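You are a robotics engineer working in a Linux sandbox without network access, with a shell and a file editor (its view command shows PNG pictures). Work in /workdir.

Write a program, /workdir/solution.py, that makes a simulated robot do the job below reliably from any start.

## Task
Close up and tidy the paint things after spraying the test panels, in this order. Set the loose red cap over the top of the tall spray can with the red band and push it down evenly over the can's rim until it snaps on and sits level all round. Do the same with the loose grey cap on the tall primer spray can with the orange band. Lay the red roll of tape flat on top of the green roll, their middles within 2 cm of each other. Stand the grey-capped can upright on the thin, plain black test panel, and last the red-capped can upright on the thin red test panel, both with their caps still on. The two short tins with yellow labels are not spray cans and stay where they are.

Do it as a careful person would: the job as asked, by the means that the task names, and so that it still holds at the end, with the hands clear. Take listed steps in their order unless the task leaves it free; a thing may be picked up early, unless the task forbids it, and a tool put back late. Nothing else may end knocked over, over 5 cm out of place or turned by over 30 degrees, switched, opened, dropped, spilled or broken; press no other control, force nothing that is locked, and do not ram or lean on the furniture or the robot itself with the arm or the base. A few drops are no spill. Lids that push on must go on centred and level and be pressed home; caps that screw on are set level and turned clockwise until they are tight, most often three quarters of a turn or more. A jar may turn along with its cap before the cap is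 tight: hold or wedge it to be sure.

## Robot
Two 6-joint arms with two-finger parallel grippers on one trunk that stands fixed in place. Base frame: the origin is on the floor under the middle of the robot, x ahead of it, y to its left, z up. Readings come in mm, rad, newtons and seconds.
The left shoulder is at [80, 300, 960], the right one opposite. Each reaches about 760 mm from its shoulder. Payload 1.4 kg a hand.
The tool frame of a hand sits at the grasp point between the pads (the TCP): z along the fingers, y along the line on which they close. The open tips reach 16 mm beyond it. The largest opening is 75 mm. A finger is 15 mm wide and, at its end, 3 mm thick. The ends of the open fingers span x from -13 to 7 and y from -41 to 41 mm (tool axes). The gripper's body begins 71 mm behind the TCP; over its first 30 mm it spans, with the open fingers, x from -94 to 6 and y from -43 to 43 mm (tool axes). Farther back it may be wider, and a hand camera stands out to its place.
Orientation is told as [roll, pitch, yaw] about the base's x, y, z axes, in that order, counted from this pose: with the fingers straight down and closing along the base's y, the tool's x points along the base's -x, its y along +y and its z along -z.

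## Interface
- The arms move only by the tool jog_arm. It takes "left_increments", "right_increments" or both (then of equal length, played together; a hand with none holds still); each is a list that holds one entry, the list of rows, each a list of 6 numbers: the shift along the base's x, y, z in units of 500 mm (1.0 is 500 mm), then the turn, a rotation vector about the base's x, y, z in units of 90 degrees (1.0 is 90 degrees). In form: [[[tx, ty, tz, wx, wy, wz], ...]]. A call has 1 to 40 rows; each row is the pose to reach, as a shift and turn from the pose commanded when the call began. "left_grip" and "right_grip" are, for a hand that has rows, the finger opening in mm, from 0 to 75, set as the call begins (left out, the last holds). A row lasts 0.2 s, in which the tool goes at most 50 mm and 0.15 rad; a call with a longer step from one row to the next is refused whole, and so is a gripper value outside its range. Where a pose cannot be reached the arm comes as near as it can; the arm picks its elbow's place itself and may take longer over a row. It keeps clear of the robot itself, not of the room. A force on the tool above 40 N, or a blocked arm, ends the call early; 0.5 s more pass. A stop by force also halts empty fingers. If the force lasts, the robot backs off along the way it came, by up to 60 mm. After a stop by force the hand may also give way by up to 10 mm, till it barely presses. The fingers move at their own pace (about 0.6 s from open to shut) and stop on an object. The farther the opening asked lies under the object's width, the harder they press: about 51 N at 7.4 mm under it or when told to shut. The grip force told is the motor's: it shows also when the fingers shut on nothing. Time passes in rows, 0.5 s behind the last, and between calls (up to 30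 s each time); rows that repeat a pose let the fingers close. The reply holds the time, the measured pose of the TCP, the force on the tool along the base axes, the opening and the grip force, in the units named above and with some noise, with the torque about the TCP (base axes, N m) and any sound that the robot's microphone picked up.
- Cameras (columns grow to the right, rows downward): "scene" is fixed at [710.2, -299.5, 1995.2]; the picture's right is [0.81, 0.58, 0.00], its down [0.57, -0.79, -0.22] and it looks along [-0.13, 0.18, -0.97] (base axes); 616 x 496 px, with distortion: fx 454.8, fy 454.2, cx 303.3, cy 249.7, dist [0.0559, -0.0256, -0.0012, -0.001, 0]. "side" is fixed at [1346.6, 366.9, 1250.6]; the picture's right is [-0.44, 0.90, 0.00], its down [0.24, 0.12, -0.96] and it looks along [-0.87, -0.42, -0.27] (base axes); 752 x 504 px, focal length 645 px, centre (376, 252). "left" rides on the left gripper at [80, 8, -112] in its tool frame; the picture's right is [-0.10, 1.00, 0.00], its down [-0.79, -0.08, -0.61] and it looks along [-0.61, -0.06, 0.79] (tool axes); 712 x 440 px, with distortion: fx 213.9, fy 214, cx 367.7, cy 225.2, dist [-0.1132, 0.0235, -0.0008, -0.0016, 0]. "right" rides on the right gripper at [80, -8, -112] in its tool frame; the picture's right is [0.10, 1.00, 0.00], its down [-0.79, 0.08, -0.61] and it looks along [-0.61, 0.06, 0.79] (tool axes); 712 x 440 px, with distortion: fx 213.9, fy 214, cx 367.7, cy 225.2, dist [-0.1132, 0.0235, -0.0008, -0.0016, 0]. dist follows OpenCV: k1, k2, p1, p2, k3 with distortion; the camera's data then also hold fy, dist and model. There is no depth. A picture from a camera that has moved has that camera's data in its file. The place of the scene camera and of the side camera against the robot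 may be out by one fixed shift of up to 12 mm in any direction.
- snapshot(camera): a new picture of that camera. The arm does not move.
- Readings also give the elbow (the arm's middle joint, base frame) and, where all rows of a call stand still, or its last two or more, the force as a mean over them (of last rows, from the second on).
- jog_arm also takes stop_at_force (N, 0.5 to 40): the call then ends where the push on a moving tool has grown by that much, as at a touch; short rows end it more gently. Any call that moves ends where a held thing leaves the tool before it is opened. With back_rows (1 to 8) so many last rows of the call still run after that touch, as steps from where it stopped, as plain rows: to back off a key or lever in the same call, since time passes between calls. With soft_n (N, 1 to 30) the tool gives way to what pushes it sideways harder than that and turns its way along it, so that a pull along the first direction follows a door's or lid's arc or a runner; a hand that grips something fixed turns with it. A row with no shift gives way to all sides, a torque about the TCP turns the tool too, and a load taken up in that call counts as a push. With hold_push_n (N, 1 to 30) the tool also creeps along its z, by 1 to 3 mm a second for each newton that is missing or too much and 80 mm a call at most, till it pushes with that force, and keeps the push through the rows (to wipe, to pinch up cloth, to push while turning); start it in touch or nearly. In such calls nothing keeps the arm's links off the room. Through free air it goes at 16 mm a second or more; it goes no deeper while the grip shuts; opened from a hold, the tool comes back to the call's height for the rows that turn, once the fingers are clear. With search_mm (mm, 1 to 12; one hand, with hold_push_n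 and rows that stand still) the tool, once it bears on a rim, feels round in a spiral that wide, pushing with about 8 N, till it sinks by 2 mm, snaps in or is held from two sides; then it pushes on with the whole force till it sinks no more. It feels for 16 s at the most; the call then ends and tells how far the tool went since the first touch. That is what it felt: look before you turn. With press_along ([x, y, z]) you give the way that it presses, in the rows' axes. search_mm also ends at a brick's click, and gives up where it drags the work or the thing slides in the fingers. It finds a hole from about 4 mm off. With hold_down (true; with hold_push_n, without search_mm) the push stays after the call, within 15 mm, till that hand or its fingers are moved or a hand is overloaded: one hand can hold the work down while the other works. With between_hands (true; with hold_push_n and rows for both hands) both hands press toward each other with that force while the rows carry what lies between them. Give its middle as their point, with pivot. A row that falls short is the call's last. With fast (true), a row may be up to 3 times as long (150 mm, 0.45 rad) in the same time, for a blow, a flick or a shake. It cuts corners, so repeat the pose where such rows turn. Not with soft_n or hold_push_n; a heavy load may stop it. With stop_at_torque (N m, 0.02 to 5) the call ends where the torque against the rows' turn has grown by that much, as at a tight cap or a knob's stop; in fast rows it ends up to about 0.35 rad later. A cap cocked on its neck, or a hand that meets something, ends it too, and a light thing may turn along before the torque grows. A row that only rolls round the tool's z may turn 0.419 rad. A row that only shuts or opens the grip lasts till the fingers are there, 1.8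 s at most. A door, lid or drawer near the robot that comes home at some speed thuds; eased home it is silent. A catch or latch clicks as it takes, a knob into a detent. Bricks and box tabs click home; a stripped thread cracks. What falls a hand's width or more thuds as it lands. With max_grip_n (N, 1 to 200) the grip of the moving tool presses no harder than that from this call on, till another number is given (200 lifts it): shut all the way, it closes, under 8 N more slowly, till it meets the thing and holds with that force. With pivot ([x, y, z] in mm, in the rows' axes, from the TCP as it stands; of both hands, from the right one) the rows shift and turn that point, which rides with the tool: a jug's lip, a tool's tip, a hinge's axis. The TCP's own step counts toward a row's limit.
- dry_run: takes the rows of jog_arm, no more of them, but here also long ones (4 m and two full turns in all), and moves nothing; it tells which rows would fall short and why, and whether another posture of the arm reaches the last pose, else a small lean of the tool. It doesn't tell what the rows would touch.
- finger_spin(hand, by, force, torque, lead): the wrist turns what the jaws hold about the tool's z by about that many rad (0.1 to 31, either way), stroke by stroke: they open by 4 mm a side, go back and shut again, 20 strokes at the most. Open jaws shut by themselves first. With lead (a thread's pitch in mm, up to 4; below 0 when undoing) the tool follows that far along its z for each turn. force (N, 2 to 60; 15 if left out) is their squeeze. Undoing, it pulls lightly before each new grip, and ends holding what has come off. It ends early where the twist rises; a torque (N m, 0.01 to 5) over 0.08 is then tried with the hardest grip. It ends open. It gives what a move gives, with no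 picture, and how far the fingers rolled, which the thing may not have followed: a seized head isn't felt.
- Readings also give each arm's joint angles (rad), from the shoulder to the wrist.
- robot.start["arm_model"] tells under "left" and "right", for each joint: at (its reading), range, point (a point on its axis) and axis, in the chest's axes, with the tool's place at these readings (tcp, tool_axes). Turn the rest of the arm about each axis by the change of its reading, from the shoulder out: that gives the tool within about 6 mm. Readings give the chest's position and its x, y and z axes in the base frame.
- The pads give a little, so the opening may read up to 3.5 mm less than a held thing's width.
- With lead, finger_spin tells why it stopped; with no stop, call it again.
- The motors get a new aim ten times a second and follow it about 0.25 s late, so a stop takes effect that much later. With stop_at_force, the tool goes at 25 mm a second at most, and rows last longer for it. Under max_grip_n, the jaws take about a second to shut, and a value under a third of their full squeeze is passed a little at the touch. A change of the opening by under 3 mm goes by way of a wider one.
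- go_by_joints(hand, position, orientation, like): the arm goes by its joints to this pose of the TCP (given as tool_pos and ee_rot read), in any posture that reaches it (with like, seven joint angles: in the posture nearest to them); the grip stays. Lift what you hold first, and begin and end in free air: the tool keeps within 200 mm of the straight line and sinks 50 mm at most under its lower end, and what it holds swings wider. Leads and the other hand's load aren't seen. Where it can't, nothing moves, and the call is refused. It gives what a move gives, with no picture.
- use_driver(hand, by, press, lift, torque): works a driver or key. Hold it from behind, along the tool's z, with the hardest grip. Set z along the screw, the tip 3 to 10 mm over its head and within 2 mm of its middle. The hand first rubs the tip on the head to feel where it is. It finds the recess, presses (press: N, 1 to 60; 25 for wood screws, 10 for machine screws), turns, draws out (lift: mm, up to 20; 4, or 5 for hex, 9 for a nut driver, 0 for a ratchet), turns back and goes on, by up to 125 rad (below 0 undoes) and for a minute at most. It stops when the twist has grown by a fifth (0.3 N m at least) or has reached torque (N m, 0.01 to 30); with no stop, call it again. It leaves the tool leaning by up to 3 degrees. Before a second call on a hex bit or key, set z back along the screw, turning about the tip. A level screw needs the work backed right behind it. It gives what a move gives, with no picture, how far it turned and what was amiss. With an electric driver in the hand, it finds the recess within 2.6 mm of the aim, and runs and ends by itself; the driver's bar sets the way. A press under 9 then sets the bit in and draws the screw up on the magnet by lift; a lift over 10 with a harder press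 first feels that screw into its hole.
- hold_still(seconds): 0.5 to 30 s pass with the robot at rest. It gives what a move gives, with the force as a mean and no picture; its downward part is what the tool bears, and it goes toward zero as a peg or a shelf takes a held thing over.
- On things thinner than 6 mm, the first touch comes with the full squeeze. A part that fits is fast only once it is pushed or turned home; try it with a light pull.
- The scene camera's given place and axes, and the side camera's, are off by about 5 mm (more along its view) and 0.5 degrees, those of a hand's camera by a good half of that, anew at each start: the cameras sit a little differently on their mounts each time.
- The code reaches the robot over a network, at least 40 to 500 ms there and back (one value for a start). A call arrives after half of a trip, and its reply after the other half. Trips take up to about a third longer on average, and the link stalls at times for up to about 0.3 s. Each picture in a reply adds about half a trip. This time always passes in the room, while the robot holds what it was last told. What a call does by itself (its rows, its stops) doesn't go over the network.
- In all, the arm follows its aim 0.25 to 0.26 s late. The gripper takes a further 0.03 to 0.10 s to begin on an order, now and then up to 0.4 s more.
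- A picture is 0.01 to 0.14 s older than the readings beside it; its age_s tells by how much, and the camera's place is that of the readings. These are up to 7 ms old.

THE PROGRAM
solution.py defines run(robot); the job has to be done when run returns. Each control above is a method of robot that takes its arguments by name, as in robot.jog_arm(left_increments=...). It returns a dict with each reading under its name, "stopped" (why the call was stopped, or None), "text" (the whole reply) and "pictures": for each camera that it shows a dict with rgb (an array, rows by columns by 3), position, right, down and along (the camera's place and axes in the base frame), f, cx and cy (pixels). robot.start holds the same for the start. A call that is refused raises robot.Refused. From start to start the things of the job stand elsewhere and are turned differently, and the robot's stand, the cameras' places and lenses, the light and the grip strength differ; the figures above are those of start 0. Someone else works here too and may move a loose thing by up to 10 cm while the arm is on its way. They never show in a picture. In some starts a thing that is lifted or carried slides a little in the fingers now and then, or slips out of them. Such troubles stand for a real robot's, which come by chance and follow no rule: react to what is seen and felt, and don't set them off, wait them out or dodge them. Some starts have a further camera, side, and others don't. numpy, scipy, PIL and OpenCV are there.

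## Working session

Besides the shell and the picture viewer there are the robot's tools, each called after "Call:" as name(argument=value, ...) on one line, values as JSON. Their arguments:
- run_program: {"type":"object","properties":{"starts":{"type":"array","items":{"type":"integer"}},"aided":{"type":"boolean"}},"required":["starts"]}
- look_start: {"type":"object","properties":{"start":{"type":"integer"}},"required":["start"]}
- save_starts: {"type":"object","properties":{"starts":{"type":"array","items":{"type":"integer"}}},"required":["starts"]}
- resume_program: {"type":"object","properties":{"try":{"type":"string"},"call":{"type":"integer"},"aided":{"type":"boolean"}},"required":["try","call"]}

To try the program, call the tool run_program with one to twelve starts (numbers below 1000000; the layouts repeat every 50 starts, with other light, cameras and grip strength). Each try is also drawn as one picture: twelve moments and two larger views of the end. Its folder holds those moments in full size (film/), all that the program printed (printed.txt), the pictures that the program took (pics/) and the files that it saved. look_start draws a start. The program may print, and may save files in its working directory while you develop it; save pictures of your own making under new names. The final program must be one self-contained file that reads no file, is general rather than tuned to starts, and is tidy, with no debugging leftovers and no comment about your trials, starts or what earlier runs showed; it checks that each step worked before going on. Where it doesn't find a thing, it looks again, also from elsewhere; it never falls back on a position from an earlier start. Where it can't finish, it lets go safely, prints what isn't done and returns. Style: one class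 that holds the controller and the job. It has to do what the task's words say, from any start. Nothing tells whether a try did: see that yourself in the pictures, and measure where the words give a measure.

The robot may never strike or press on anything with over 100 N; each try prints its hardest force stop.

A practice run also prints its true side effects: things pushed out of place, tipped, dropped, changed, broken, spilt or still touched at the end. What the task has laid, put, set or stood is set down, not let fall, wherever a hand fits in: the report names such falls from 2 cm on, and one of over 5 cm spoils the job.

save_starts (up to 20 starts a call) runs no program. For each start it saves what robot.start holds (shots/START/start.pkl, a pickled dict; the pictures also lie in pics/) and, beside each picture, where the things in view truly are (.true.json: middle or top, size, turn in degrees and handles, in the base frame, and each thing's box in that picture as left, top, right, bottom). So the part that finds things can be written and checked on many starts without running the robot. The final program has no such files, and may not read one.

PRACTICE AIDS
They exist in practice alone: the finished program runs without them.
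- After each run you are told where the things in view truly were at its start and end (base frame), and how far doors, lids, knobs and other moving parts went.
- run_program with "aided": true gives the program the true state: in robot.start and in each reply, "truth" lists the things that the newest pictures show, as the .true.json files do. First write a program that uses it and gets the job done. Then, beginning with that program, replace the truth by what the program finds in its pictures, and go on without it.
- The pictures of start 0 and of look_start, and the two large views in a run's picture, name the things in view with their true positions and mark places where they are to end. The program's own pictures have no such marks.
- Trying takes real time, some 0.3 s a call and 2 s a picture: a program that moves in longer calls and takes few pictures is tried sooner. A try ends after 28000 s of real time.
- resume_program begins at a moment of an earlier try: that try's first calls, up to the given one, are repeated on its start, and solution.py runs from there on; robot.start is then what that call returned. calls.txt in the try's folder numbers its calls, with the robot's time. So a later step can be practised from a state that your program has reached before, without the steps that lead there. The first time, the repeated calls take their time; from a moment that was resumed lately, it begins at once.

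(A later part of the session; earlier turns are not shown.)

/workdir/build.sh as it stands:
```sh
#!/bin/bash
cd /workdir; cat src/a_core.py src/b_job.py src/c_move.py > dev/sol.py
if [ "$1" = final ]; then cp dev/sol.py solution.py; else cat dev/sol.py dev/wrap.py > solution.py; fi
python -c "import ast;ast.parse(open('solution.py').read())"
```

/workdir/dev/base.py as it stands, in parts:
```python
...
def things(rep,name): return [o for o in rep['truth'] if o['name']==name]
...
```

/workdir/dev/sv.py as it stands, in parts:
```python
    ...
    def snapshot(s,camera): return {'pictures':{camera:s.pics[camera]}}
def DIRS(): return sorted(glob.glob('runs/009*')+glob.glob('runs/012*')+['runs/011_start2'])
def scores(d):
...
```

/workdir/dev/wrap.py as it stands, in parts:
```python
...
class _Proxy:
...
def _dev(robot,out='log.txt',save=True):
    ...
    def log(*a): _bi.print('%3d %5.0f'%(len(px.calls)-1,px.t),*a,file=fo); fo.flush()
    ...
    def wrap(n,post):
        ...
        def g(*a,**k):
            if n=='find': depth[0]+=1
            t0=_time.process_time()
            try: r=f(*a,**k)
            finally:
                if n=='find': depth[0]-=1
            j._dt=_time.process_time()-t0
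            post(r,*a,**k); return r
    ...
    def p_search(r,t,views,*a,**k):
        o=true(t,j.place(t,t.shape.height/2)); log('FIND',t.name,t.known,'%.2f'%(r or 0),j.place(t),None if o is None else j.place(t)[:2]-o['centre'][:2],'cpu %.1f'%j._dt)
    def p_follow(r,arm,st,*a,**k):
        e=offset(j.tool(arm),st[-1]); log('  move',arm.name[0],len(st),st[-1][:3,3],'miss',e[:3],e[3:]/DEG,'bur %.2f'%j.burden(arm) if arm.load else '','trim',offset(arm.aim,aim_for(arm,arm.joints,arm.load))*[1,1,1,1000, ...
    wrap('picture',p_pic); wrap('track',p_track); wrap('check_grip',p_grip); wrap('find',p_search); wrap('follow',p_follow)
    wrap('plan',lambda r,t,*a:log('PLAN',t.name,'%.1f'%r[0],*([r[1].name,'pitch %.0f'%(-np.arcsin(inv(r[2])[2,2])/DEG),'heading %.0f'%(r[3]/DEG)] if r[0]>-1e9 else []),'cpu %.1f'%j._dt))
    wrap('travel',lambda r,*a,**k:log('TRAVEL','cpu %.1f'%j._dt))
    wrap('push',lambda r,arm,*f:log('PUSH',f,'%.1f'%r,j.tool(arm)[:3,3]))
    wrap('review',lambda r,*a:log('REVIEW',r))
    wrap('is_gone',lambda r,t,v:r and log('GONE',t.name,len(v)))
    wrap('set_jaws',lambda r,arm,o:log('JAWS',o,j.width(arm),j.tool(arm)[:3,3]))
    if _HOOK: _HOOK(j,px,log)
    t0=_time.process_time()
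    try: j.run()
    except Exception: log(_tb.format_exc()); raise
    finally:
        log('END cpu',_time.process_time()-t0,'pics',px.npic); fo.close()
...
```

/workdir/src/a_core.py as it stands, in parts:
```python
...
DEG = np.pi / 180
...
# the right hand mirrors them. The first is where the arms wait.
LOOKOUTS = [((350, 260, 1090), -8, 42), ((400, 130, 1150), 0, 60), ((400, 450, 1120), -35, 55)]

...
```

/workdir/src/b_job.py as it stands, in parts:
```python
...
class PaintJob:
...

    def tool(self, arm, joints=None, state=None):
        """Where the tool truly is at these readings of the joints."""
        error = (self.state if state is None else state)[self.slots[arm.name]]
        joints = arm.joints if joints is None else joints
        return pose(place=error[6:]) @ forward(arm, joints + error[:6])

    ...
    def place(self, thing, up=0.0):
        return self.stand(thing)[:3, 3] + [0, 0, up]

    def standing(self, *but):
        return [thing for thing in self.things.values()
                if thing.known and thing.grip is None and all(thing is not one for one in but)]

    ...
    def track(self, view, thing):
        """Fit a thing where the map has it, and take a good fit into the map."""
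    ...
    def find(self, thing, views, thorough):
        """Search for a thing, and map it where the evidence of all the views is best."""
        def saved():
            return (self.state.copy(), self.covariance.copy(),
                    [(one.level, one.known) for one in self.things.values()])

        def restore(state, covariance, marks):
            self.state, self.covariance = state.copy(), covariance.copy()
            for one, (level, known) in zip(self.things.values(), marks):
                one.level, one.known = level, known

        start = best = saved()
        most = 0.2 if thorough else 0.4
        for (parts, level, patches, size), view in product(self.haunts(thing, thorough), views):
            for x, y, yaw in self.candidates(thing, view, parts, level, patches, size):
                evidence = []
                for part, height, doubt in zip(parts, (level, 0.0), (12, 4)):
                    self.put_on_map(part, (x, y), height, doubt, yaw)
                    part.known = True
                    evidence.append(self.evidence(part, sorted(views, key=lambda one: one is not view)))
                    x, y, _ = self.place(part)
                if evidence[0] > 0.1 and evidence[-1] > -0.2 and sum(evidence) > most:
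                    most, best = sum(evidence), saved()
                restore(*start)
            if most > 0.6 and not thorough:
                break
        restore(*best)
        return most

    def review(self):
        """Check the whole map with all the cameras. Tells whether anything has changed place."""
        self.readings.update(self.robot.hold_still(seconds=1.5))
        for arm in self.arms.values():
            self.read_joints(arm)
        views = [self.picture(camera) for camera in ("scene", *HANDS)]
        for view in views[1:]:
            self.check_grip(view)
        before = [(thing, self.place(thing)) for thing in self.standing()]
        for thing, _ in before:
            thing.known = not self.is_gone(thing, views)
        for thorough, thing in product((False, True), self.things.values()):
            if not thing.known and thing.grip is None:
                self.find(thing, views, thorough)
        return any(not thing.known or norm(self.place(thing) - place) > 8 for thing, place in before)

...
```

```bash
cd /workdir && cat > dev/ed.py <<'E'
A,B,C,W='src/a_core.py','src/b_job.py','src/c_move.py','dev/wrap.py'
def sub(f,a,b):
    s=open(f).read(); assert s.count(a)==1,(f,a,s.count(a)); open(f,'w').write(s.replace(a,b))
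def between(f,a,b,new):
    s=open(f).read(); i=s.index(a); k=s.index(b,i+1) if b else len(s); open(f,'w').write(s[:i]+new+s[k:])
E
PYTHONPATH=dev python - <<'E'
from ed import *
sub(A,"((400, 130, 1150), 0, 60), ((400, 450, 1120), -35, 55)]","((400, 140, 1130), -12, 48), ((380, 440, 1100), -22, 44)]")
between(B,'''        def saved():''','''        most = 0.2''','''        start = best = self.saved()
''')
sub(B,"most, best = sum(evidence), saved()","most, best = sum(evidence), self.saved()")
sub(B,"                restore(*start)","                self.restore(*start)")
sub(B,"        restore(*best)\n","        self.restore(*best)\n")
sub(B,'''    def tool(self, arm,''','''    def saved(self):
        return (self.state.copy(), self.covariance.copy(),
                [(thing.level, thing.known) for thing in self.things.values()])

    def restore(self, state, covariance, marks):
        self.state, self.covariance = state.copy(), covariance.copy()
        for thing, (level, known) in zip(self.things.values(), marks):
            thing.level, thing.known = level, known

    def tool(self, arm,''')
sub(B,'''    def review(self):''','''    def register(self, scene, *views):
        """Find the hands' errors from the things that the scene camera shows plainly."""
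        for thing in self.things.values():
            if not thing.known and not thing.capped and "tin" not in thing.name:
                self.find(thing, [scene], False)
        marks = self.standing()
        for view in views:
            start, options = self.saved(), [(0.0, self.saved())]
            for first in marks:  # a wrong first fit misleads all that follow, so each gets its turn
                fits = [self.track(view, thing)
                        for thing in sorted(marks, key=lambda thing: thing is not first)]
                options.append((sum(fit.share * (fit.edges - 0.3) for fit in fits if fit and fit.good),
                                self.saved()))
                self.restore(*start)
            self.restore(*max(options, key=lambda option: option[0])[1])
        for thing in marks:
            thing.known = False

    def review(self):''')
sub(B,'''        before = [(thing, self.place(thing)) for thing in self.standing()]
''','''        before = [(thing, self.place(thing)) for thing in self.standing()]
        if not before:
            self.register(*views)
''')
sub(W,"if n=='find': depth[0]+=1","if n in('find','register'): depth[0]+=1")
sub(W,"if n=='find': depth[0]-=1","if n in('find','register'): depth[0]-=1")
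sub(W,"    wrap('review',","    wrap('register',lambda r,*a:log('REGISTER',j.state[:6]/DEG,j.state[9:15]/DEG,'cpu %.1f'%j._dt))\n    wrap('review',")
sub('dev/sv.py',"+['runs/011_start2'])","+['runs/011_start2','runs/015_start10','runs/015_start11','runs/015_start9','runs/015_start7']+glob.glob('runs/021_start[12]?'))")
E
./build.sh; OMP_NUM_THREADS=1 timeout 570 python dev/sv3.py runs/021_start21 runs/021_start20 runs/021_start19 runs/021_start18 runs/021_start17 runs/021_start13
```

```text
021_start21 | 0.70  0 L72 | 1.43  1 L0 | 1.48  1 L0 | 1.62  2 L0 | 1.39  1 L0 | 0.65  0 L0 | 0.80  0 L0 | 1.35  1 L72 | 0.00  1 L0 | 0.00  1 L0 front-210 cpu72
021_start20 | 1.71  3 L72 | 1.41  1 L0 | 1.44  3 L0 | 1.62  4 L0 | 1.54  2 L0 | 0.48  2 L0 | 0.65  1 L0 | 0.88  4 L72 | 0.00  2 L0 | 0.00  1 L0 front-215 cpu77
021_start19 | 1.85  2 L72 | 1.63  3 L0 | 1.45  5 L0 | 1.75  5 L0 | 1.29  3 L0 | 0.72  3 L0 | 0.79  2 L0 | 1.39  1 L72 | 0.00  3 L0 | 0.00  4 L0 front-210 cpu56
021_start18 | 1.65  2 L72 | 1.31 134 L0 | 1.23 134 L0 | 1.76  2 L0 | 1.25  1 L0 | 0.57  1 L0 | 0.79  1 L0 | 1.07  5 L72 | 0.00  1 L0 | 0.00  1 L0 front-220 cpu57
021_start17 | 1.79  6 L72 | 1.05  1 L0 | 1.32  6 L0 | 1.33  7 L0 | 0.78  2 L0 | 0.95  3 L0 | 0.64  1 L0 | 0.55  2 L72 | 0.00  5 L0 | 0.00  1 L0 front-215 cpu28
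021_start13 | 0.86  4 L72 | 1.34  3 L0 | 1.45  5 L0 | 1.66  7 L0 | 1.06  4 L0 | 0.79  1 L0 | 0.72  1 L0 | 1.02  2 L72 | 0.00  9 L0 | 0.00  3 L0 front-205 cpu29
```

```bash
cd /workdir && ls && wc -l src/* && cat build.sh && cat src/a_core.py
```

```text
build.sh
dev
pics
runs
shots
solution.py
src
src_v1
src_v2
start0
tools_layout.py
view
  524 src/a_core.py
  311 src/b_job.py
  385 src/c_move.py
 1220 total
#!/bin/bash
cd /workdir; cat src/a_core.py src/b_job.py src/c_move.py > dev/sol.py
if [ "$1" = final ]; then cp dev/sol.py solution.py; else cat dev/sol.py dev/wrap.py > solution.py; fi
python -c "import ast;ast.parse(open('solution.py').read())"
"""Cap two spray cans, stack two rolls of tape and stand the cans on their test panels.

Things are found by fitting their outlines to the pictures. One Kalman filter holds their
places together with the errors of the arms and cameras, and every grasp and set-down is
steered by the hand's own camera. Lengths are in mm, angles in rad, poses 4 x 4 matrices.
"""
from itertools import product
from types import SimpleNamespace

import cv2
import numpy as np
from numpy.linalg import inv, norm
from scipy.sparse.csgraph import dijkstra
from scipy.spatial import ConvexHull
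from scipy.spatial.transform import Rotation

DEG = np.pi / 180
TABLE = 850.0
HANDS = ("left", "right")

# Outlines of the round things from the foot up: radius, height, whether the ring there shows
# as a line, and the colour of the wall that follows ("own" is the thing's colour).
CAP = [(0, 0, 0, ""), (32.3, 0, 1, "own"), (32, 22, 0, "own"), (31.6, 47, 0, ""),
       (31, 49.7, 0, ""), (29.8, 50.8, 0, ""), (27.3, 51.2, 0, "own"), (0, 51.2, 0, "")]
TIN = [(0, 0, 0, ""), (36.9, 0.3, 0, ""), (36.9, 3, 0, ""), (35.9, 5, 0, "yellow"),
       (35.9, 31, 0, ""), (35.9, 67, 0, ""), (36.7, 68.5, 0, ""), (36.7, 71, 0, ""), (35, 72, 0, "")]
BODY = [(0, 0, 0, ""), (32.2, 0.3, 0, ""), (32, 4.7, 1, ""), (32, 135, 0, "band"), (32, 141, 0, "band")]
DOME = [(31.2, 145.7, 1, ""), (31, 147.7, 0, ""), (27, 155, 0, ""), (22.5, 160.5, 0, ""),
        (16.3, 164.5, 0, ""), (16.3, 167, 0, ""), (7.7, 167, 0, ""), (7.7, 177.5, 0, ""),
        (0, 177.5, 0, "")]
TAPE = [(0, 0, 0, ""), (31, 0.2, 1, "own"), (31, 19.5, 0, "own"), (20.4, 19.5, 1, ""),
        (17.3, 19.5, 1, ""), (0, 19.5, 0, "")]
PANEL = (49.8, 37.3, 5.0)
TIN_TOP, SEAT = 72.0, 147.0
CAPPED = BODY + DOME[:1] + [(r, z + SEAT, 0, colour) for r, z, _, colour in CAP[1:]]

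# Edge of an open finger as the hand's camera sees it, and the finger's bulk (tool frame).
FINGER_EDGE = [(-40.7, 37.5, -35), (-6.9, 37.5, 16), (6.5, 37.5, 16), (6.5, 40.5, 16),
               (8.5, 43.6, -12.5), (8, 48.3, -22.4)]
FINGER_ROOT = [(7, 59, -45), (7, 64, -68), (7, 37.5, -68), (-62, 37.5, -68), (-62, 60, -68)]
PALM = list(product((-94, 7), (-64, 64), (-58, -190)))
# Balls (x, y, z, radius) that fill the fingers, and the rest of the hand with its camera.
FINGER_BALLS = [(0, 36, 8, 8), (-6, 34, -14, 13), (-16, 38, -38, 22)]
BODY_BALLS = [(-20, 35, -80, 28), (-65, 35, -80, 28), (-44, 0, -125, 36), (-44, 0, -165, 40),
              (35, 0, -118, 14), (80, 6, -116, 19)]
JOINTS = [0, 1, 3, 4, 5, 6]
STIFFNESS = np.array([80, 80, 80, 10, 10, 10]) * 1000.0  # N mm per rad
FRICTION = np.array([2.5, 8.5, 6.5, 7, 3.5, 4]) / 1000  # rad by which a joint trails its aim
PLAY = np.array([0.7, 1.0, 1.0, 4.0, 1.5, 1.5]) * DEG  # how far a joint may lie from its reading
HUES = {"red": (-2, 13), "orange": (25, 11), "yellow": (50, 14), "green": (125, 40)}


# ---------------------------------------------------------------- poses

def rotation(vector):
    return cv2.Rodrigues(np.asarray(vector, float))[0]


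def pose(turn=np.eye(3), place=(0, 0, 0)):
    result = np.eye(4)
    result[:3, :3], result[:3, 3] = turn, place
    return result


def carry(frame, points):
    return np.asarray(points) @ frame[:3, :3].T + frame[:3, 3]


def shifted(frame, step):
    """The pose after a shift and a turn about its own origin, both in the outer axes."""
    return pose(rotation(step[3:]) @ frame[:3, :3], frame[:3, 3] + step[:3])


def offset(frame, origin):
    """The step that takes origin to frame."""
    turn = Rotation.from_matrix(frame[:3, :3] @ origin[:3, :3].T).as_rotvec()
    return np.r_[frame[:3, 3] - origin[:3, 3], turn]


def square(matrix):
    return Rotation.from_matrix(matrix).as_matrix()


def spread(frame, shifts, turns, lever=(0, 0, 0)):
    """Covariance of a step, lever away from frame, from deviations along and about its axes."""
    root = np.kron(np.eye(2), frame[:3, :3]) * np.r_[shifts, np.multiply(turns, DEG)]
    root[:3] += np.cross(root[3:].T, lever).T
    return root @ root.T


def facing(heading, pitch):
    """Axes of a tool that points along heading, pitch below the level, with its jaws level."""
    return rotation([0, 0, heading]) @ rotation([0, np.pi / 2 + pitch, 0])


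def grip_at(height, pitch, lead=0.0):
    """Pose in the tool's frame of an upright thing gripped at that height, lead ahead of the TCP."""
    return inv(pose(facing(0, pitch), (-lead, 0, height)))


def cap_grip(pitch):
    return grip_at(28, pitch)


def can_grip(pitch):
    return grip_at(94, pitch, 3)


def tape_grip(pitch):
    """The fingers' lowest corners meet the roll's sides, just clear of the table."""
    sin, cos = np.sin(pitch), np.cos(pitch)
    return grip_at(3 + 16 * sin + 7 * cos, pitch, 16 * cos - 7 * sin - 1)


def heading_of(tool):
    return np.arctan2(-tool[0, 1], tool[1, 1])


def tool_for(grip, place, heading):
    """Pose of the tool at which a thing that sits at grip in the hand stands upright at place."""
    tool = inv(grip)
    return pose(rotation([0, 0, heading - heading_of(tool)]), place) @ tool


def backed(tool, back, up):
    """The pose drawn back along its heading, and raised."""
    ahead = np.cross(tool[:3, 1], [0, 0, 1])
    return pose(tool[:3, :3], tool[:3, 3] - back * ahead / norm(ahead) + [0, 0, up])


def in_steps(stations, stride):
    """Poses along straight lines through the stations, easing in and out of each line."""
    poses = []
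    for start, end in zip(stations, stations[1:]):
        step = offset(end, start)
        count = 3 + int(1.5 * max(norm(step[:3]), 300 * norm(step[3:])) / stride)
        share = np.arange(1, count + 1) / count
        poses += [shifted(start, step * s) for s in share ** 2 * (3 - 2 * share)]
    return poses


# How each kind of thing is handled: the grip, its pitches by preference (degrees), the weight (N),
# the stations (back, up) at which the hand looks on its way to the grasp and to the set-down,
# and how closely it must be lined up there.
CAP_STYLE = SimpleNamespace(
    grip=cap_grip, pitches=(25, 20, 15, 11, 7, 3, 36, 42, 50), weight=0.0,
    grasp=[(100, 60), (60, 35), (28, 12)], drop=[(45, 55), (0, 48), (0, 22)], tolerance=1.5)
TAPE_STYLE = SimpleNamespace(
    grip=tape_grip, pitches=(65, 57, 50, 43, 36, 30), weight=0.0,
    grasp=[(35, 100), (15, 55), (4, 24)], drop=[(20, 55), (0, 35), (0, 18)], tolerance=2.0)
CAN_STYLE = SimpleNamespace(
    grip=can_grip, pitches=(18, 14, 10, 6, 2), weight=3.6,
    grasp=[(165, 40), (80, 15), (35, 0)], drop=[(70, 40), (0, 35), (0, 20)], tolerance=3.0)
# Places (x, y, z) and headings and pitches (degrees) from which the left hand views the table;
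# the right hand mirrors them. The first is where the arms wait.
LOOKOUTS = [((350, 260, 1090), -8, 42), ((400, 140, 1130), -12, 48), ((380, 440, 1100), -22, 44)]


# ---------------------------------------------------------------- arms

def make_arm(model, chest):
    points = carry(chest, model["point"])[JOINTS]
    axes = np.array(model["axis"])[JOINTS] @ chest[:3, :3].T
    limits, zero = np.array(model["range"], float)[JOINTS], np.array(model["at"])[JOINTS]
    upper, lower = (link / norm(link) for link in np.diff(points[1:4], axis=0))
    limits[2, 0] = max(limits[2, 0], zero[2] - np.arccos(upper @ lower) + 0.1)
    return SimpleNamespace(points=points, axes=axes / norm(axes, axis=1, keepdims=True),
                           limits=limits, zero=zero,
                           tool=chest @ pose(square(np.array(model["tool_axes"]).T), model["tcp"]))


def chain(arm, joints):
    """Pose of the tool, and the points and directions of the joints' axes."""
    turn, shift, points, axes = np.eye(3), np.zeros(3), [], []
    for point, axis, angle in zip(arm.points, arm.axes, joints - arm.zero):
        points.append(turn @ point + shift)
        axes.append(turn @ axis)
        turn = turn @ rotation(axis * angle)
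        shift = points[-1] - turn @ point
    return pose(turn, shift) @ arm.tool, np.array(points), np.array(axes)


def forward(arm, joints):
    return chain(arm, joints)[0]


def solve(arm, goal, joints, margin=0.0):
    """Joint angles for a pose of the tool, and by how many mm they miss it."""
    for _ in range(25):
        tool, points, axes = chain(arm, joints)
        miss = offset(goal, tool) * [1, 1, 1, 200, 200, 200]
        if norm(miss) < 0.03:
            break
        slope = np.c_[np.cross(axes, tool[:3, 3] - points), 200 * axes]
        step = slope @ np.linalg.solve(slope.T @ slope + 20 * np.eye(6), miss)
        joints = (joints + step * min(1, 0.4 / abs(step).max())).clip(
            arm.limits[:, 0] + margin, arm.limits[:, 1] - margin)
    return joints, norm(miss)


def aim_for(arm, joints, lift):
    """The pose to command so that the soft joints come to these angles, lifting with that force."""
    tool, points, axes = chain(arm, joints)
    lean = lift * np.cross(axes, tool[:3, 3] - points)[:, 2] / STIFFNESS
    return forward(arm, joints + lean + FRICTION * arm.drift)


# ---------------------------------------------------------------- shapes

def round_shape(profile, **colours):
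    """A solid of revolution, with samples of its coloured walls and its convex hull."""
    radius, height, lines = (np.array([row[k] for row in profile], float) for k in range(3))
    angles = np.linspace(0, 2 * np.pi, 16, endpoint=False)
    ring = np.c_[np.cos(angles), np.sin(angles), np.zeros(16)]
    paint = []
    for (r0, z0, _, colour), (r1, z1, _, _) in zip(profile, profile[1:]):
        if colour:
            normal = ring * (z1 - z0) + [0, 0, r0 - r1]
            paint.append((colours.get(colour, colour),
                          ring * (r0 + r1) / 2 + [0, 0, (z0 + z1) / 2], normal))
    corners = np.vstack([ring * r + [0, 0, z] for r, z in zip(radius, height)])
    return SimpleNamespace(outline=lambda eye, gap: round_outline(radius, height, lines, eye, gap),
                           paint=paint, hull=hull(corners), radius=radius.max(),
                           height=height.max(), round=True)


def round_outline(radius, height, lines, eye, gap):
    """Points and tangents of the silhouette and the marked rings, as seen from eye."""
    far, bearing = np.hypot(eye[0], eye[1]), np.arctan2(eye[1], eye[0])
    dr, dz = np.diff(radius), np.diff(height)
    length = np.hypot(dr, dz)
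    reach, limit = dz * far, dz * radius[:-1] + dr * (eye[2] - height[:-1])
    parts = []
    for k in np.flatnonzero(abs(reach) > abs(limit)):
        count = int(length[k] / gap + 0.6)
        along = (np.arange(count) + 0.5) / max(count, 1)
        for side in (1, -1):
            angle = bearing + side * np.arccos(limit[k] / reach[k])
            out = np.array([np.cos(angle), np.sin(angle), 0])
            run = out * dr[k] + [0, 0, dz[k]]
            points = out * radius[k] + [0, 0, height[k]] + along[:, None] * run
            parts.append(np.c_[points, np.tile(run / length[k], (count, 1))])
    for k in range(1, len(length)):
        angle = np.linspace(0, 2 * np.pi, int(2 * np.pi * radius[k] / gap), endpoint=False)
        below, above = (reach[j] * np.cos(angle) > limit[j] for j in (k - 1, k))
        angle = bearing + angle[below | above if lines[k] else below ^ above]
        cos, sin = np.cos(angle), np.sin(angle)
        parts.append(np.c_[radius[k] * cos, radius[k] * sin, height[k] + 0 * cos, -sin, cos, 0 * cos])
    edge = np.vstack(parts)
    rays = eye - edge[:, :3]
    rays /= norm(rays, axis=1, keepdims=True)
    probes = edge[:, None, :3] + rays[:, None] * np.geomspace(1.5, 55, 10)[:, None]
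    order = np.argsort(height, kind="stable")
    wall = np.interp(probes[..., 2], height[order], radius[order], left=0, right=0)
    return edge[~(norm(probes[..., :2], axis=2) < wall - 0.4).any(1)]


def line_outline(corners, gap):
    parts = []
    for start, end in zip(corners, corners[1:]):
        run = np.subtract(end, start)
        count = max(1, int(norm(run) / gap))
        along = (np.arange(count)[:, None] + 0.5) / count
        parts.append(np.c_[start + along * run, np.tile(run / norm(run), (count, 1))])
    return np.vstack(parts)


def panel_shape(colour):
    top = np.array([(1, 1, 1), (-1, 1, 1), (-1, -1, 1), (1, -1, 1), (1, 1, 1)]) * PANEL

    def outline(eye, gap):
        edge = line_outline(top, gap)
        outward = np.cross(edge[:, 3:], [0, 0, 1])
        edge[((eye - edge[:, :3]) * outward).sum(1) > 0, 2] = 0
        return edge

    face = np.array(list(product(np.linspace(-0.8, 0.8, 5), (-0.7, 0, 0.7), [1]))) * PANEL
    return SimpleNamespace(outline=outline, paint=[(colour, face, 0 * face + [0, 0, 30])],
                           hull=hull(np.vstack([top, top * [1, 1, 0]])),
                           radius=PANEL[0], height=PANEL[2], round=False)


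def finger_shape():
    def outline(_, gap):
        return np.vstack([line_outline(np.array(FINGER_EDGE) * [1, side, 1], gap)
                          for side in (1, -1)])

    return SimpleNamespace(outline=outline, paint=[], height=0.0)


def hull(points):
    """Planes of the convex hull; a point lies inside where all give it a negative value."""
    return np.unique(ConvexHull(points).equations.round(4), axis=0)


def link_hulls(points, tool):
    """Generous solids round an arm's links and its hand, each with the pose of its planes."""
    cube = np.array(list(product((-45, 45), repeat=3)))
    links = [np.vstack([start + cube, end + cube]) for start, end in zip(points[1:4], points[2:5])]
    fingers = list(product((-62, 10), (-55, 55), (-60, 16)))
    camera = list(product((0, 105), (-30, 30), (-90, -140)))
    return [(np.eye(4), hull(link)) for link in links] + [(tool, hull(part)) for part in (PALM, fingers, camera)]


def behind(points, eye, planes):
    """Which of the points the convex solid, with a thin margin, hides from eye."""
    outside = points @ planes[:, :3].T + planes[:, 3] - 1.5
    slope = (points - eye) @ planes[:, :3].T + 1e-9
    cross = outside / slope
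    enter = np.where(slope > 0, cross, 0).max(1).clip(0)
    return enter < np.where(slope < 0, cross, 1).min(1).clip(None, 1)


# ---------------------------------------------------------------- pictures

def project(view, points):
    """Pixels of points that are given in the camera's frame."""
    depth = np.maximum(points[..., 2], 1.0)
    x, y = ((points[..., k] / depth).clip(-3, 3) for k in (0, 1))
    k1, k2, p1, p2, k3 = view.lens
    r2 = x * x + y * y
    gain = 1 + r2 * (k1 + r2 * (k2 + r2 * k3))
    u = x * gain + 2 * p1 * x * y + p2 * (r2 + 2 * x * x)
    v = y * gain + 2 * p2 * x * y + p1 * (r2 + 2 * y * y)
    return np.stack([u, v], -1) * view.focal + view.centre


def sample(image, pixels):
    grid = pixels.reshape(len(pixels), -1, 2).astype(np.float32)
    values = cv2.remap(image, grid, None, cv2.INTER_LINEAR)
    return values.reshape(pixels.shape[:-1] + image.shape[2:])


def make_view(picture):
    axes = square(np.array([picture[key] for key in ("right", "down", "along")]).T)
    return SimpleNamespace(
        image=cv2.GaussianBlur(np.asarray(picture["rgb"], np.float32) / 255, (0, 0), 0.6),
        given=pose(axes, picture["position"]), lens=np.float32(picture.get("dist", [0] * 5)),
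        focal=np.float32([picture["f"], picture.get("fy", picture["f"])]),
        centre=np.float32([picture["cx"], picture["cy"]]), fields={})


def table_samples(view, ahead):
    """Colours of the table's plane along a line from right to left at each distance ahead."""
    spots = np.array([[(x, y, TABLE) for y in range(-500, 500, 10)] for x in ahead])
    return sample(view.image, project(view, carry(inv(view.given), spots)))


def table_white(view):
    """Colour of the bare table, which most of the work area shows."""
    values = table_samples(view, range(460, 700, 10)).reshape(-1, 3)
    values = values[values.min(1) > 0]
    return np.median(values[values.sum(1) >= np.median(values.sum(1))], axis=0)


def table_front(view):
    """How far ahead the light table begins."""
    ahead = np.arange(250, 600, 5)
    light = table_samples(view, ahead).sum(2)
    return ahead[2 + np.median(light[4:] - light[:-4], axis=1).argmax()]


def develop(view, white):
    """Add the colour maps and the thinned, oriented edges to a view."""
    view.image = image = (view.image / white).astype(np.float32)
    hue, saturation, value = cv2.split(cv2.cvtColor(image, cv2.COLOR_RGB2HSV))
    vivid = ((saturation - 0.2) / 0.2).clip(0, 1) * (value / 0.1 - 0.5).clip(0, 1)
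    view.colours = {name: vivid * ((width - abs((hue - middle + 180) % 360 - 180)) / 5 + 0.5).clip(0, 1)
                    for name, (middle, width) in HUES.items()}
    view.colours["grey"] = (1 - vivid) * (np.minimum(value - 0.2, 0.95 - value) / 0.1).clip(0, 1)
    view.colours["black"] = (1 - vivid) * ((0.6 - value) / 0.25).clip(0, 1)
    dx, dy = (cv2.Sobel(image, cv2.CV_32F, *order) / 8 for order in ((1, 0), (0, 1)))
    double = np.dstack([(dx * dx - dy * dy).sum(2), (2 * dx * dy).sum(2)])
    power = norm(double, axis=2, keepdims=True)
    ridge = cv2.Canny((dx * 4000).astype(np.int16), (dy * 4000).astype(np.int16), 25, 25,
                      L2gradient=True)
    view.edges = double / (power + 0.02 ** 2) * (ridge[..., None] > 0)


def edge_field(view, blur):
    if blur not in view.fields:
        view.fields[blur] = cv2.GaussianBlur(view.edges, (0, 0), blur) * np.float32(2.5 * blur)
    return view.fields[blur]


def in_sight(view, points, blockers):
    pixels = project(view, points)
    size = np.array(view.image.shape[1::-1])
    seen = ((pixels > 3) & (pixels < size - 4)).all(1)
    seen &= norm(points[:, :2], axis=1) < 1.9 * points[:, 2]
    for frame, planes in blockers:
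        back = inv(frame)
        seen &= ~behind(carry(back, points), back[:3, 3], planes)
    return seen


def render(view, shape, frame, blockers, spacing):
    """What the camera should see of a shape: its outline, and spots of its colours."""
    eye = inv(frame)[:3, 3]
    gap = max(1.2, spacing * norm(eye - [0, 0, shape.height / 2]) / view.focal[0])
    edge = shape.outline(eye, gap)
    points = carry(frame, edge[:, :3])
    seen = in_sight(view, points, blockers)
    if seen.sum() < 12:
        return None
    points, tangents = points[seen], edge[seen, 3:] @ frame[:3, :3].T
    pixels = project(view, points)
    run = project(view, points + 0.2 * tangents) - pixels
    normals = run[:, ::-1] * [-1, 1] / (norm(run, axis=1, keepdims=True) + 1e-9)
    slope = np.stack([((project(view, points + 0.1 * axis) - pixels) * normals).sum(1) / 0.1
                      for axis in np.eye(3)], 1)
    spots = []
    for colour, places, normal in shape.paint:  # a normal is as long as its patch is wide
        rays = eye - places
        breadth = (rays * normal).sum(1) * view.focal[0] / (rays * rays).sum(1)
        upright = (rays * normal).sum(1) / norm(rays, axis=1) / norm(normal, axis=1)
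        weight = np.minimum((breadth - 1) / 2, upright - 0.15)
        places = carry(frame, places)
        keep = (weight > 0) & in_sight(view, places, blockers)
        if keep.any():
            spots.append((colour, places[keep], weight[keep]))
    return SimpleNamespace(points=points, pixels=pixels, normals=normals, spots=spots,
                           jacobian=np.c_[slope, np.cross(points - frame[:3, 3], slope)],
                           share=seen.mean(), origin=frame[:3, 3])


def rate(view, model, steps, blur):
    """Agreement of edges and of colours with the model, for each small step of its pose."""
    turns = Rotation.from_rotvec(steps[:, 3:]).as_matrix().transpose(0, 2, 1).astype(np.float32)
    places = (steps[:, None, :3] + model.origin).astype(np.float32)

    def pixels(points):
        return project(view, (points - model.origin).astype(np.float32) @ turns + places)

    nx, ny = model.normals.T
    field = sample(edge_field(view, blur), pixels(model.points))
    edges = (field[..., 0] * (nx * nx - ny * ny) + field[..., 1] * 2 * nx * ny).clip(-0.5, 1)
    colour, total = np.zeros(len(steps)), 0.0
    for name, points, weight in model.spots:
        colour += sample(view.colours[name], pixels(points)) @ weight
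        total += weight.sum()
    return edges.mean(1), (colour + 0.25) / (total + 0.5)


def scan(view, model, covariance, pitch, extent=3.0, budget=4000):
    """Best step on a grid that covers the covariance; gives the grid cell's covariance too."""
    root = np.linalg.cholesky(covariance)
    motion = model.jacobian @ root
    sizes, axes = np.linalg.eigh(motion.T @ motion / len(motion))
    sizes = np.sqrt(sizes.clip(1e-9))
    while np.prod(2 * np.round(extent * sizes / pitch) + 1) > 2 * budget:
        pitch *= 1.1
    ticks = [np.arange(-n, n + 1) * pitch / size
             for size, n in zip(sizes, np.round(extent * sizes / pitch))]
    grid = np.stack(np.meshgrid(*ticks), -1).reshape(-1, 6)
    grid = grid[norm(grid, axis=1) <= 1.25 * extent]
    steps = grid @ (root @ axes).T
    edges, colour = rate(view, model, steps, max(1.0, round(1.4 * pitch) / 2))
    scores = edges + 0.45 * colour - 0.01 * (grid * grid).sum(1) * (extent > 2)
    cell = root @ axes * np.minimum(1, 0.5 * pitch / sizes)
    return scores.max(), steps[scores.argmax()], cell @ cell.T


def edge_gaps(view, model, reach):
    """Distance along each outline normal to the likeliest edge, and how much that edge counts."""
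    ticks = np.arange(-reach - 1.5, reach + 1.6, 0.5)
    across = model.normals[:, None, None] * ticks[:, None, None]
    along = (model.normals[:, ::-1] * [1, -1])[:, None, None] * np.array([[-1.0], [0], [1]])
    strips = (sample(view.image, model.pixels[:, None, None] + across + along) ** 2.2).mean(2)
    slope, ticks = norm(strips[:, 2:] - strips[:, :-2], axis=2), ticks[2:-2]
    before, here, after = slope[:, :-2], slope[:, 1:-1], slope[:, 2:]
    light = strips[:, 2:-2].mean(2) + 0.003
    peaks = here * (here >= before) * (here > after) / (2.2 * light ** 0.55)
    best = np.arange(len(peaks)), (np.sqrt(peaks) * np.exp(-(ticks / reach) ** 2)).argmax(1)
    fine = (before - after)[best] / ((before - 2 * here + after)[best] - 1e-9) / 4
    return ticks[best[1]] + fine.clip(-0.5, 0.5), (peaks[best] / 0.05).clip(0, 1)


def locate(view, shape, guess, covariance, blockers=()):
    """Fit a shape near its guessed pose in the camera's frame; None if it is out of sight."""
    frame, cell = guess, covariance
    for spacing, pitch in ((5, 2.0), (4, 1.0), (4, 0.7)):
        model = render(view, shape, frame, blockers, spacing)
        if model is None:
            return None
        _, step, cell = scan(view, model, cell, pitch, budget=2500)
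        frame = shifted(frame, step)
    prior = np.diag([0, 0, 0, 0, 0, 0, 0.3 ** -2])  # the last unknown is a swell of the outline
    prior[:6, :6] = inv(covariance)
    for reach in (3, 2.5, 2, 2):
        model = render(view, shape, frame, blockers, 2.5)
        if model is None:
            return None
        gaps, trust = edge_gaps(view, model, reach)
        middle = project(view, carry(frame, [0, 0, shape.height / 2]))
        slope = np.c_[model.jacobian, np.sign(((model.pixels - middle) * model.normals).sum(1))]
        step, drift = np.zeros(7), np.r_[offset(frame, guess), 0]
        for _ in range(4):
            weight = trust / (1 + ((gaps - slope @ step) / (0.45 * reach)) ** 2) ** 2
            weighted = slope.T * weight * min(2.0, 80 / len(gaps))
            step = np.linalg.solve(weighted @ slope + prior, weighted @ gaps - prior @ drift)
        frame = shifted(frame, step[:6])
    edges, colour = rate(view, model, step[None, :6], 1.0)
    prior, posterior = prior[:6, :6], inv(weighted @ slope + prior)[:6, :6]
    drift = offset(frame, guess)
    return SimpleNamespace(frame=frame, information=inv(posterior) - prior, pull=prior @ drift,
                           surprise=np.sqrt(drift @ prior @ drift), edges=edges[0],
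                           colour=colour[0], share=model.share, count=len(gaps),
                           score=edges[0] + 0.25 * colour[0])


def sweep(view, shape, camera, height, places, size, blockers):
    """Search square patches of the table for an upright shape; best (score, x, y, yaw) first."""
    back, found = inv(camera), []
    yaws = [0.0] if shape.round else np.arange(0, 180, 30) * DEG
    for place, yaw in product(places, yaws):
        frame = back @ pose(rotation([0, 0, yaw]), [*place, height])
        model = render(view, shape, frame, blockers, 4)
        if model is not None and model.share > 0.4:
            patch = spread(back, (size / 3, size / 3, 0.01), (0.01, 0.01, 0.01 if shape.round else 10))
            score, step, _ = scan(view, model, patch, 1.5, extent=1.7, budget=1500)
            frame = camera @ shifted(frame, step)
            found.append(((score - 0.4) * model.share, frame[0, 3], frame[1, 3], np.arctan2(frame[1, 0], frame[0, 0])))
    return sorted(found, reverse=True)
```

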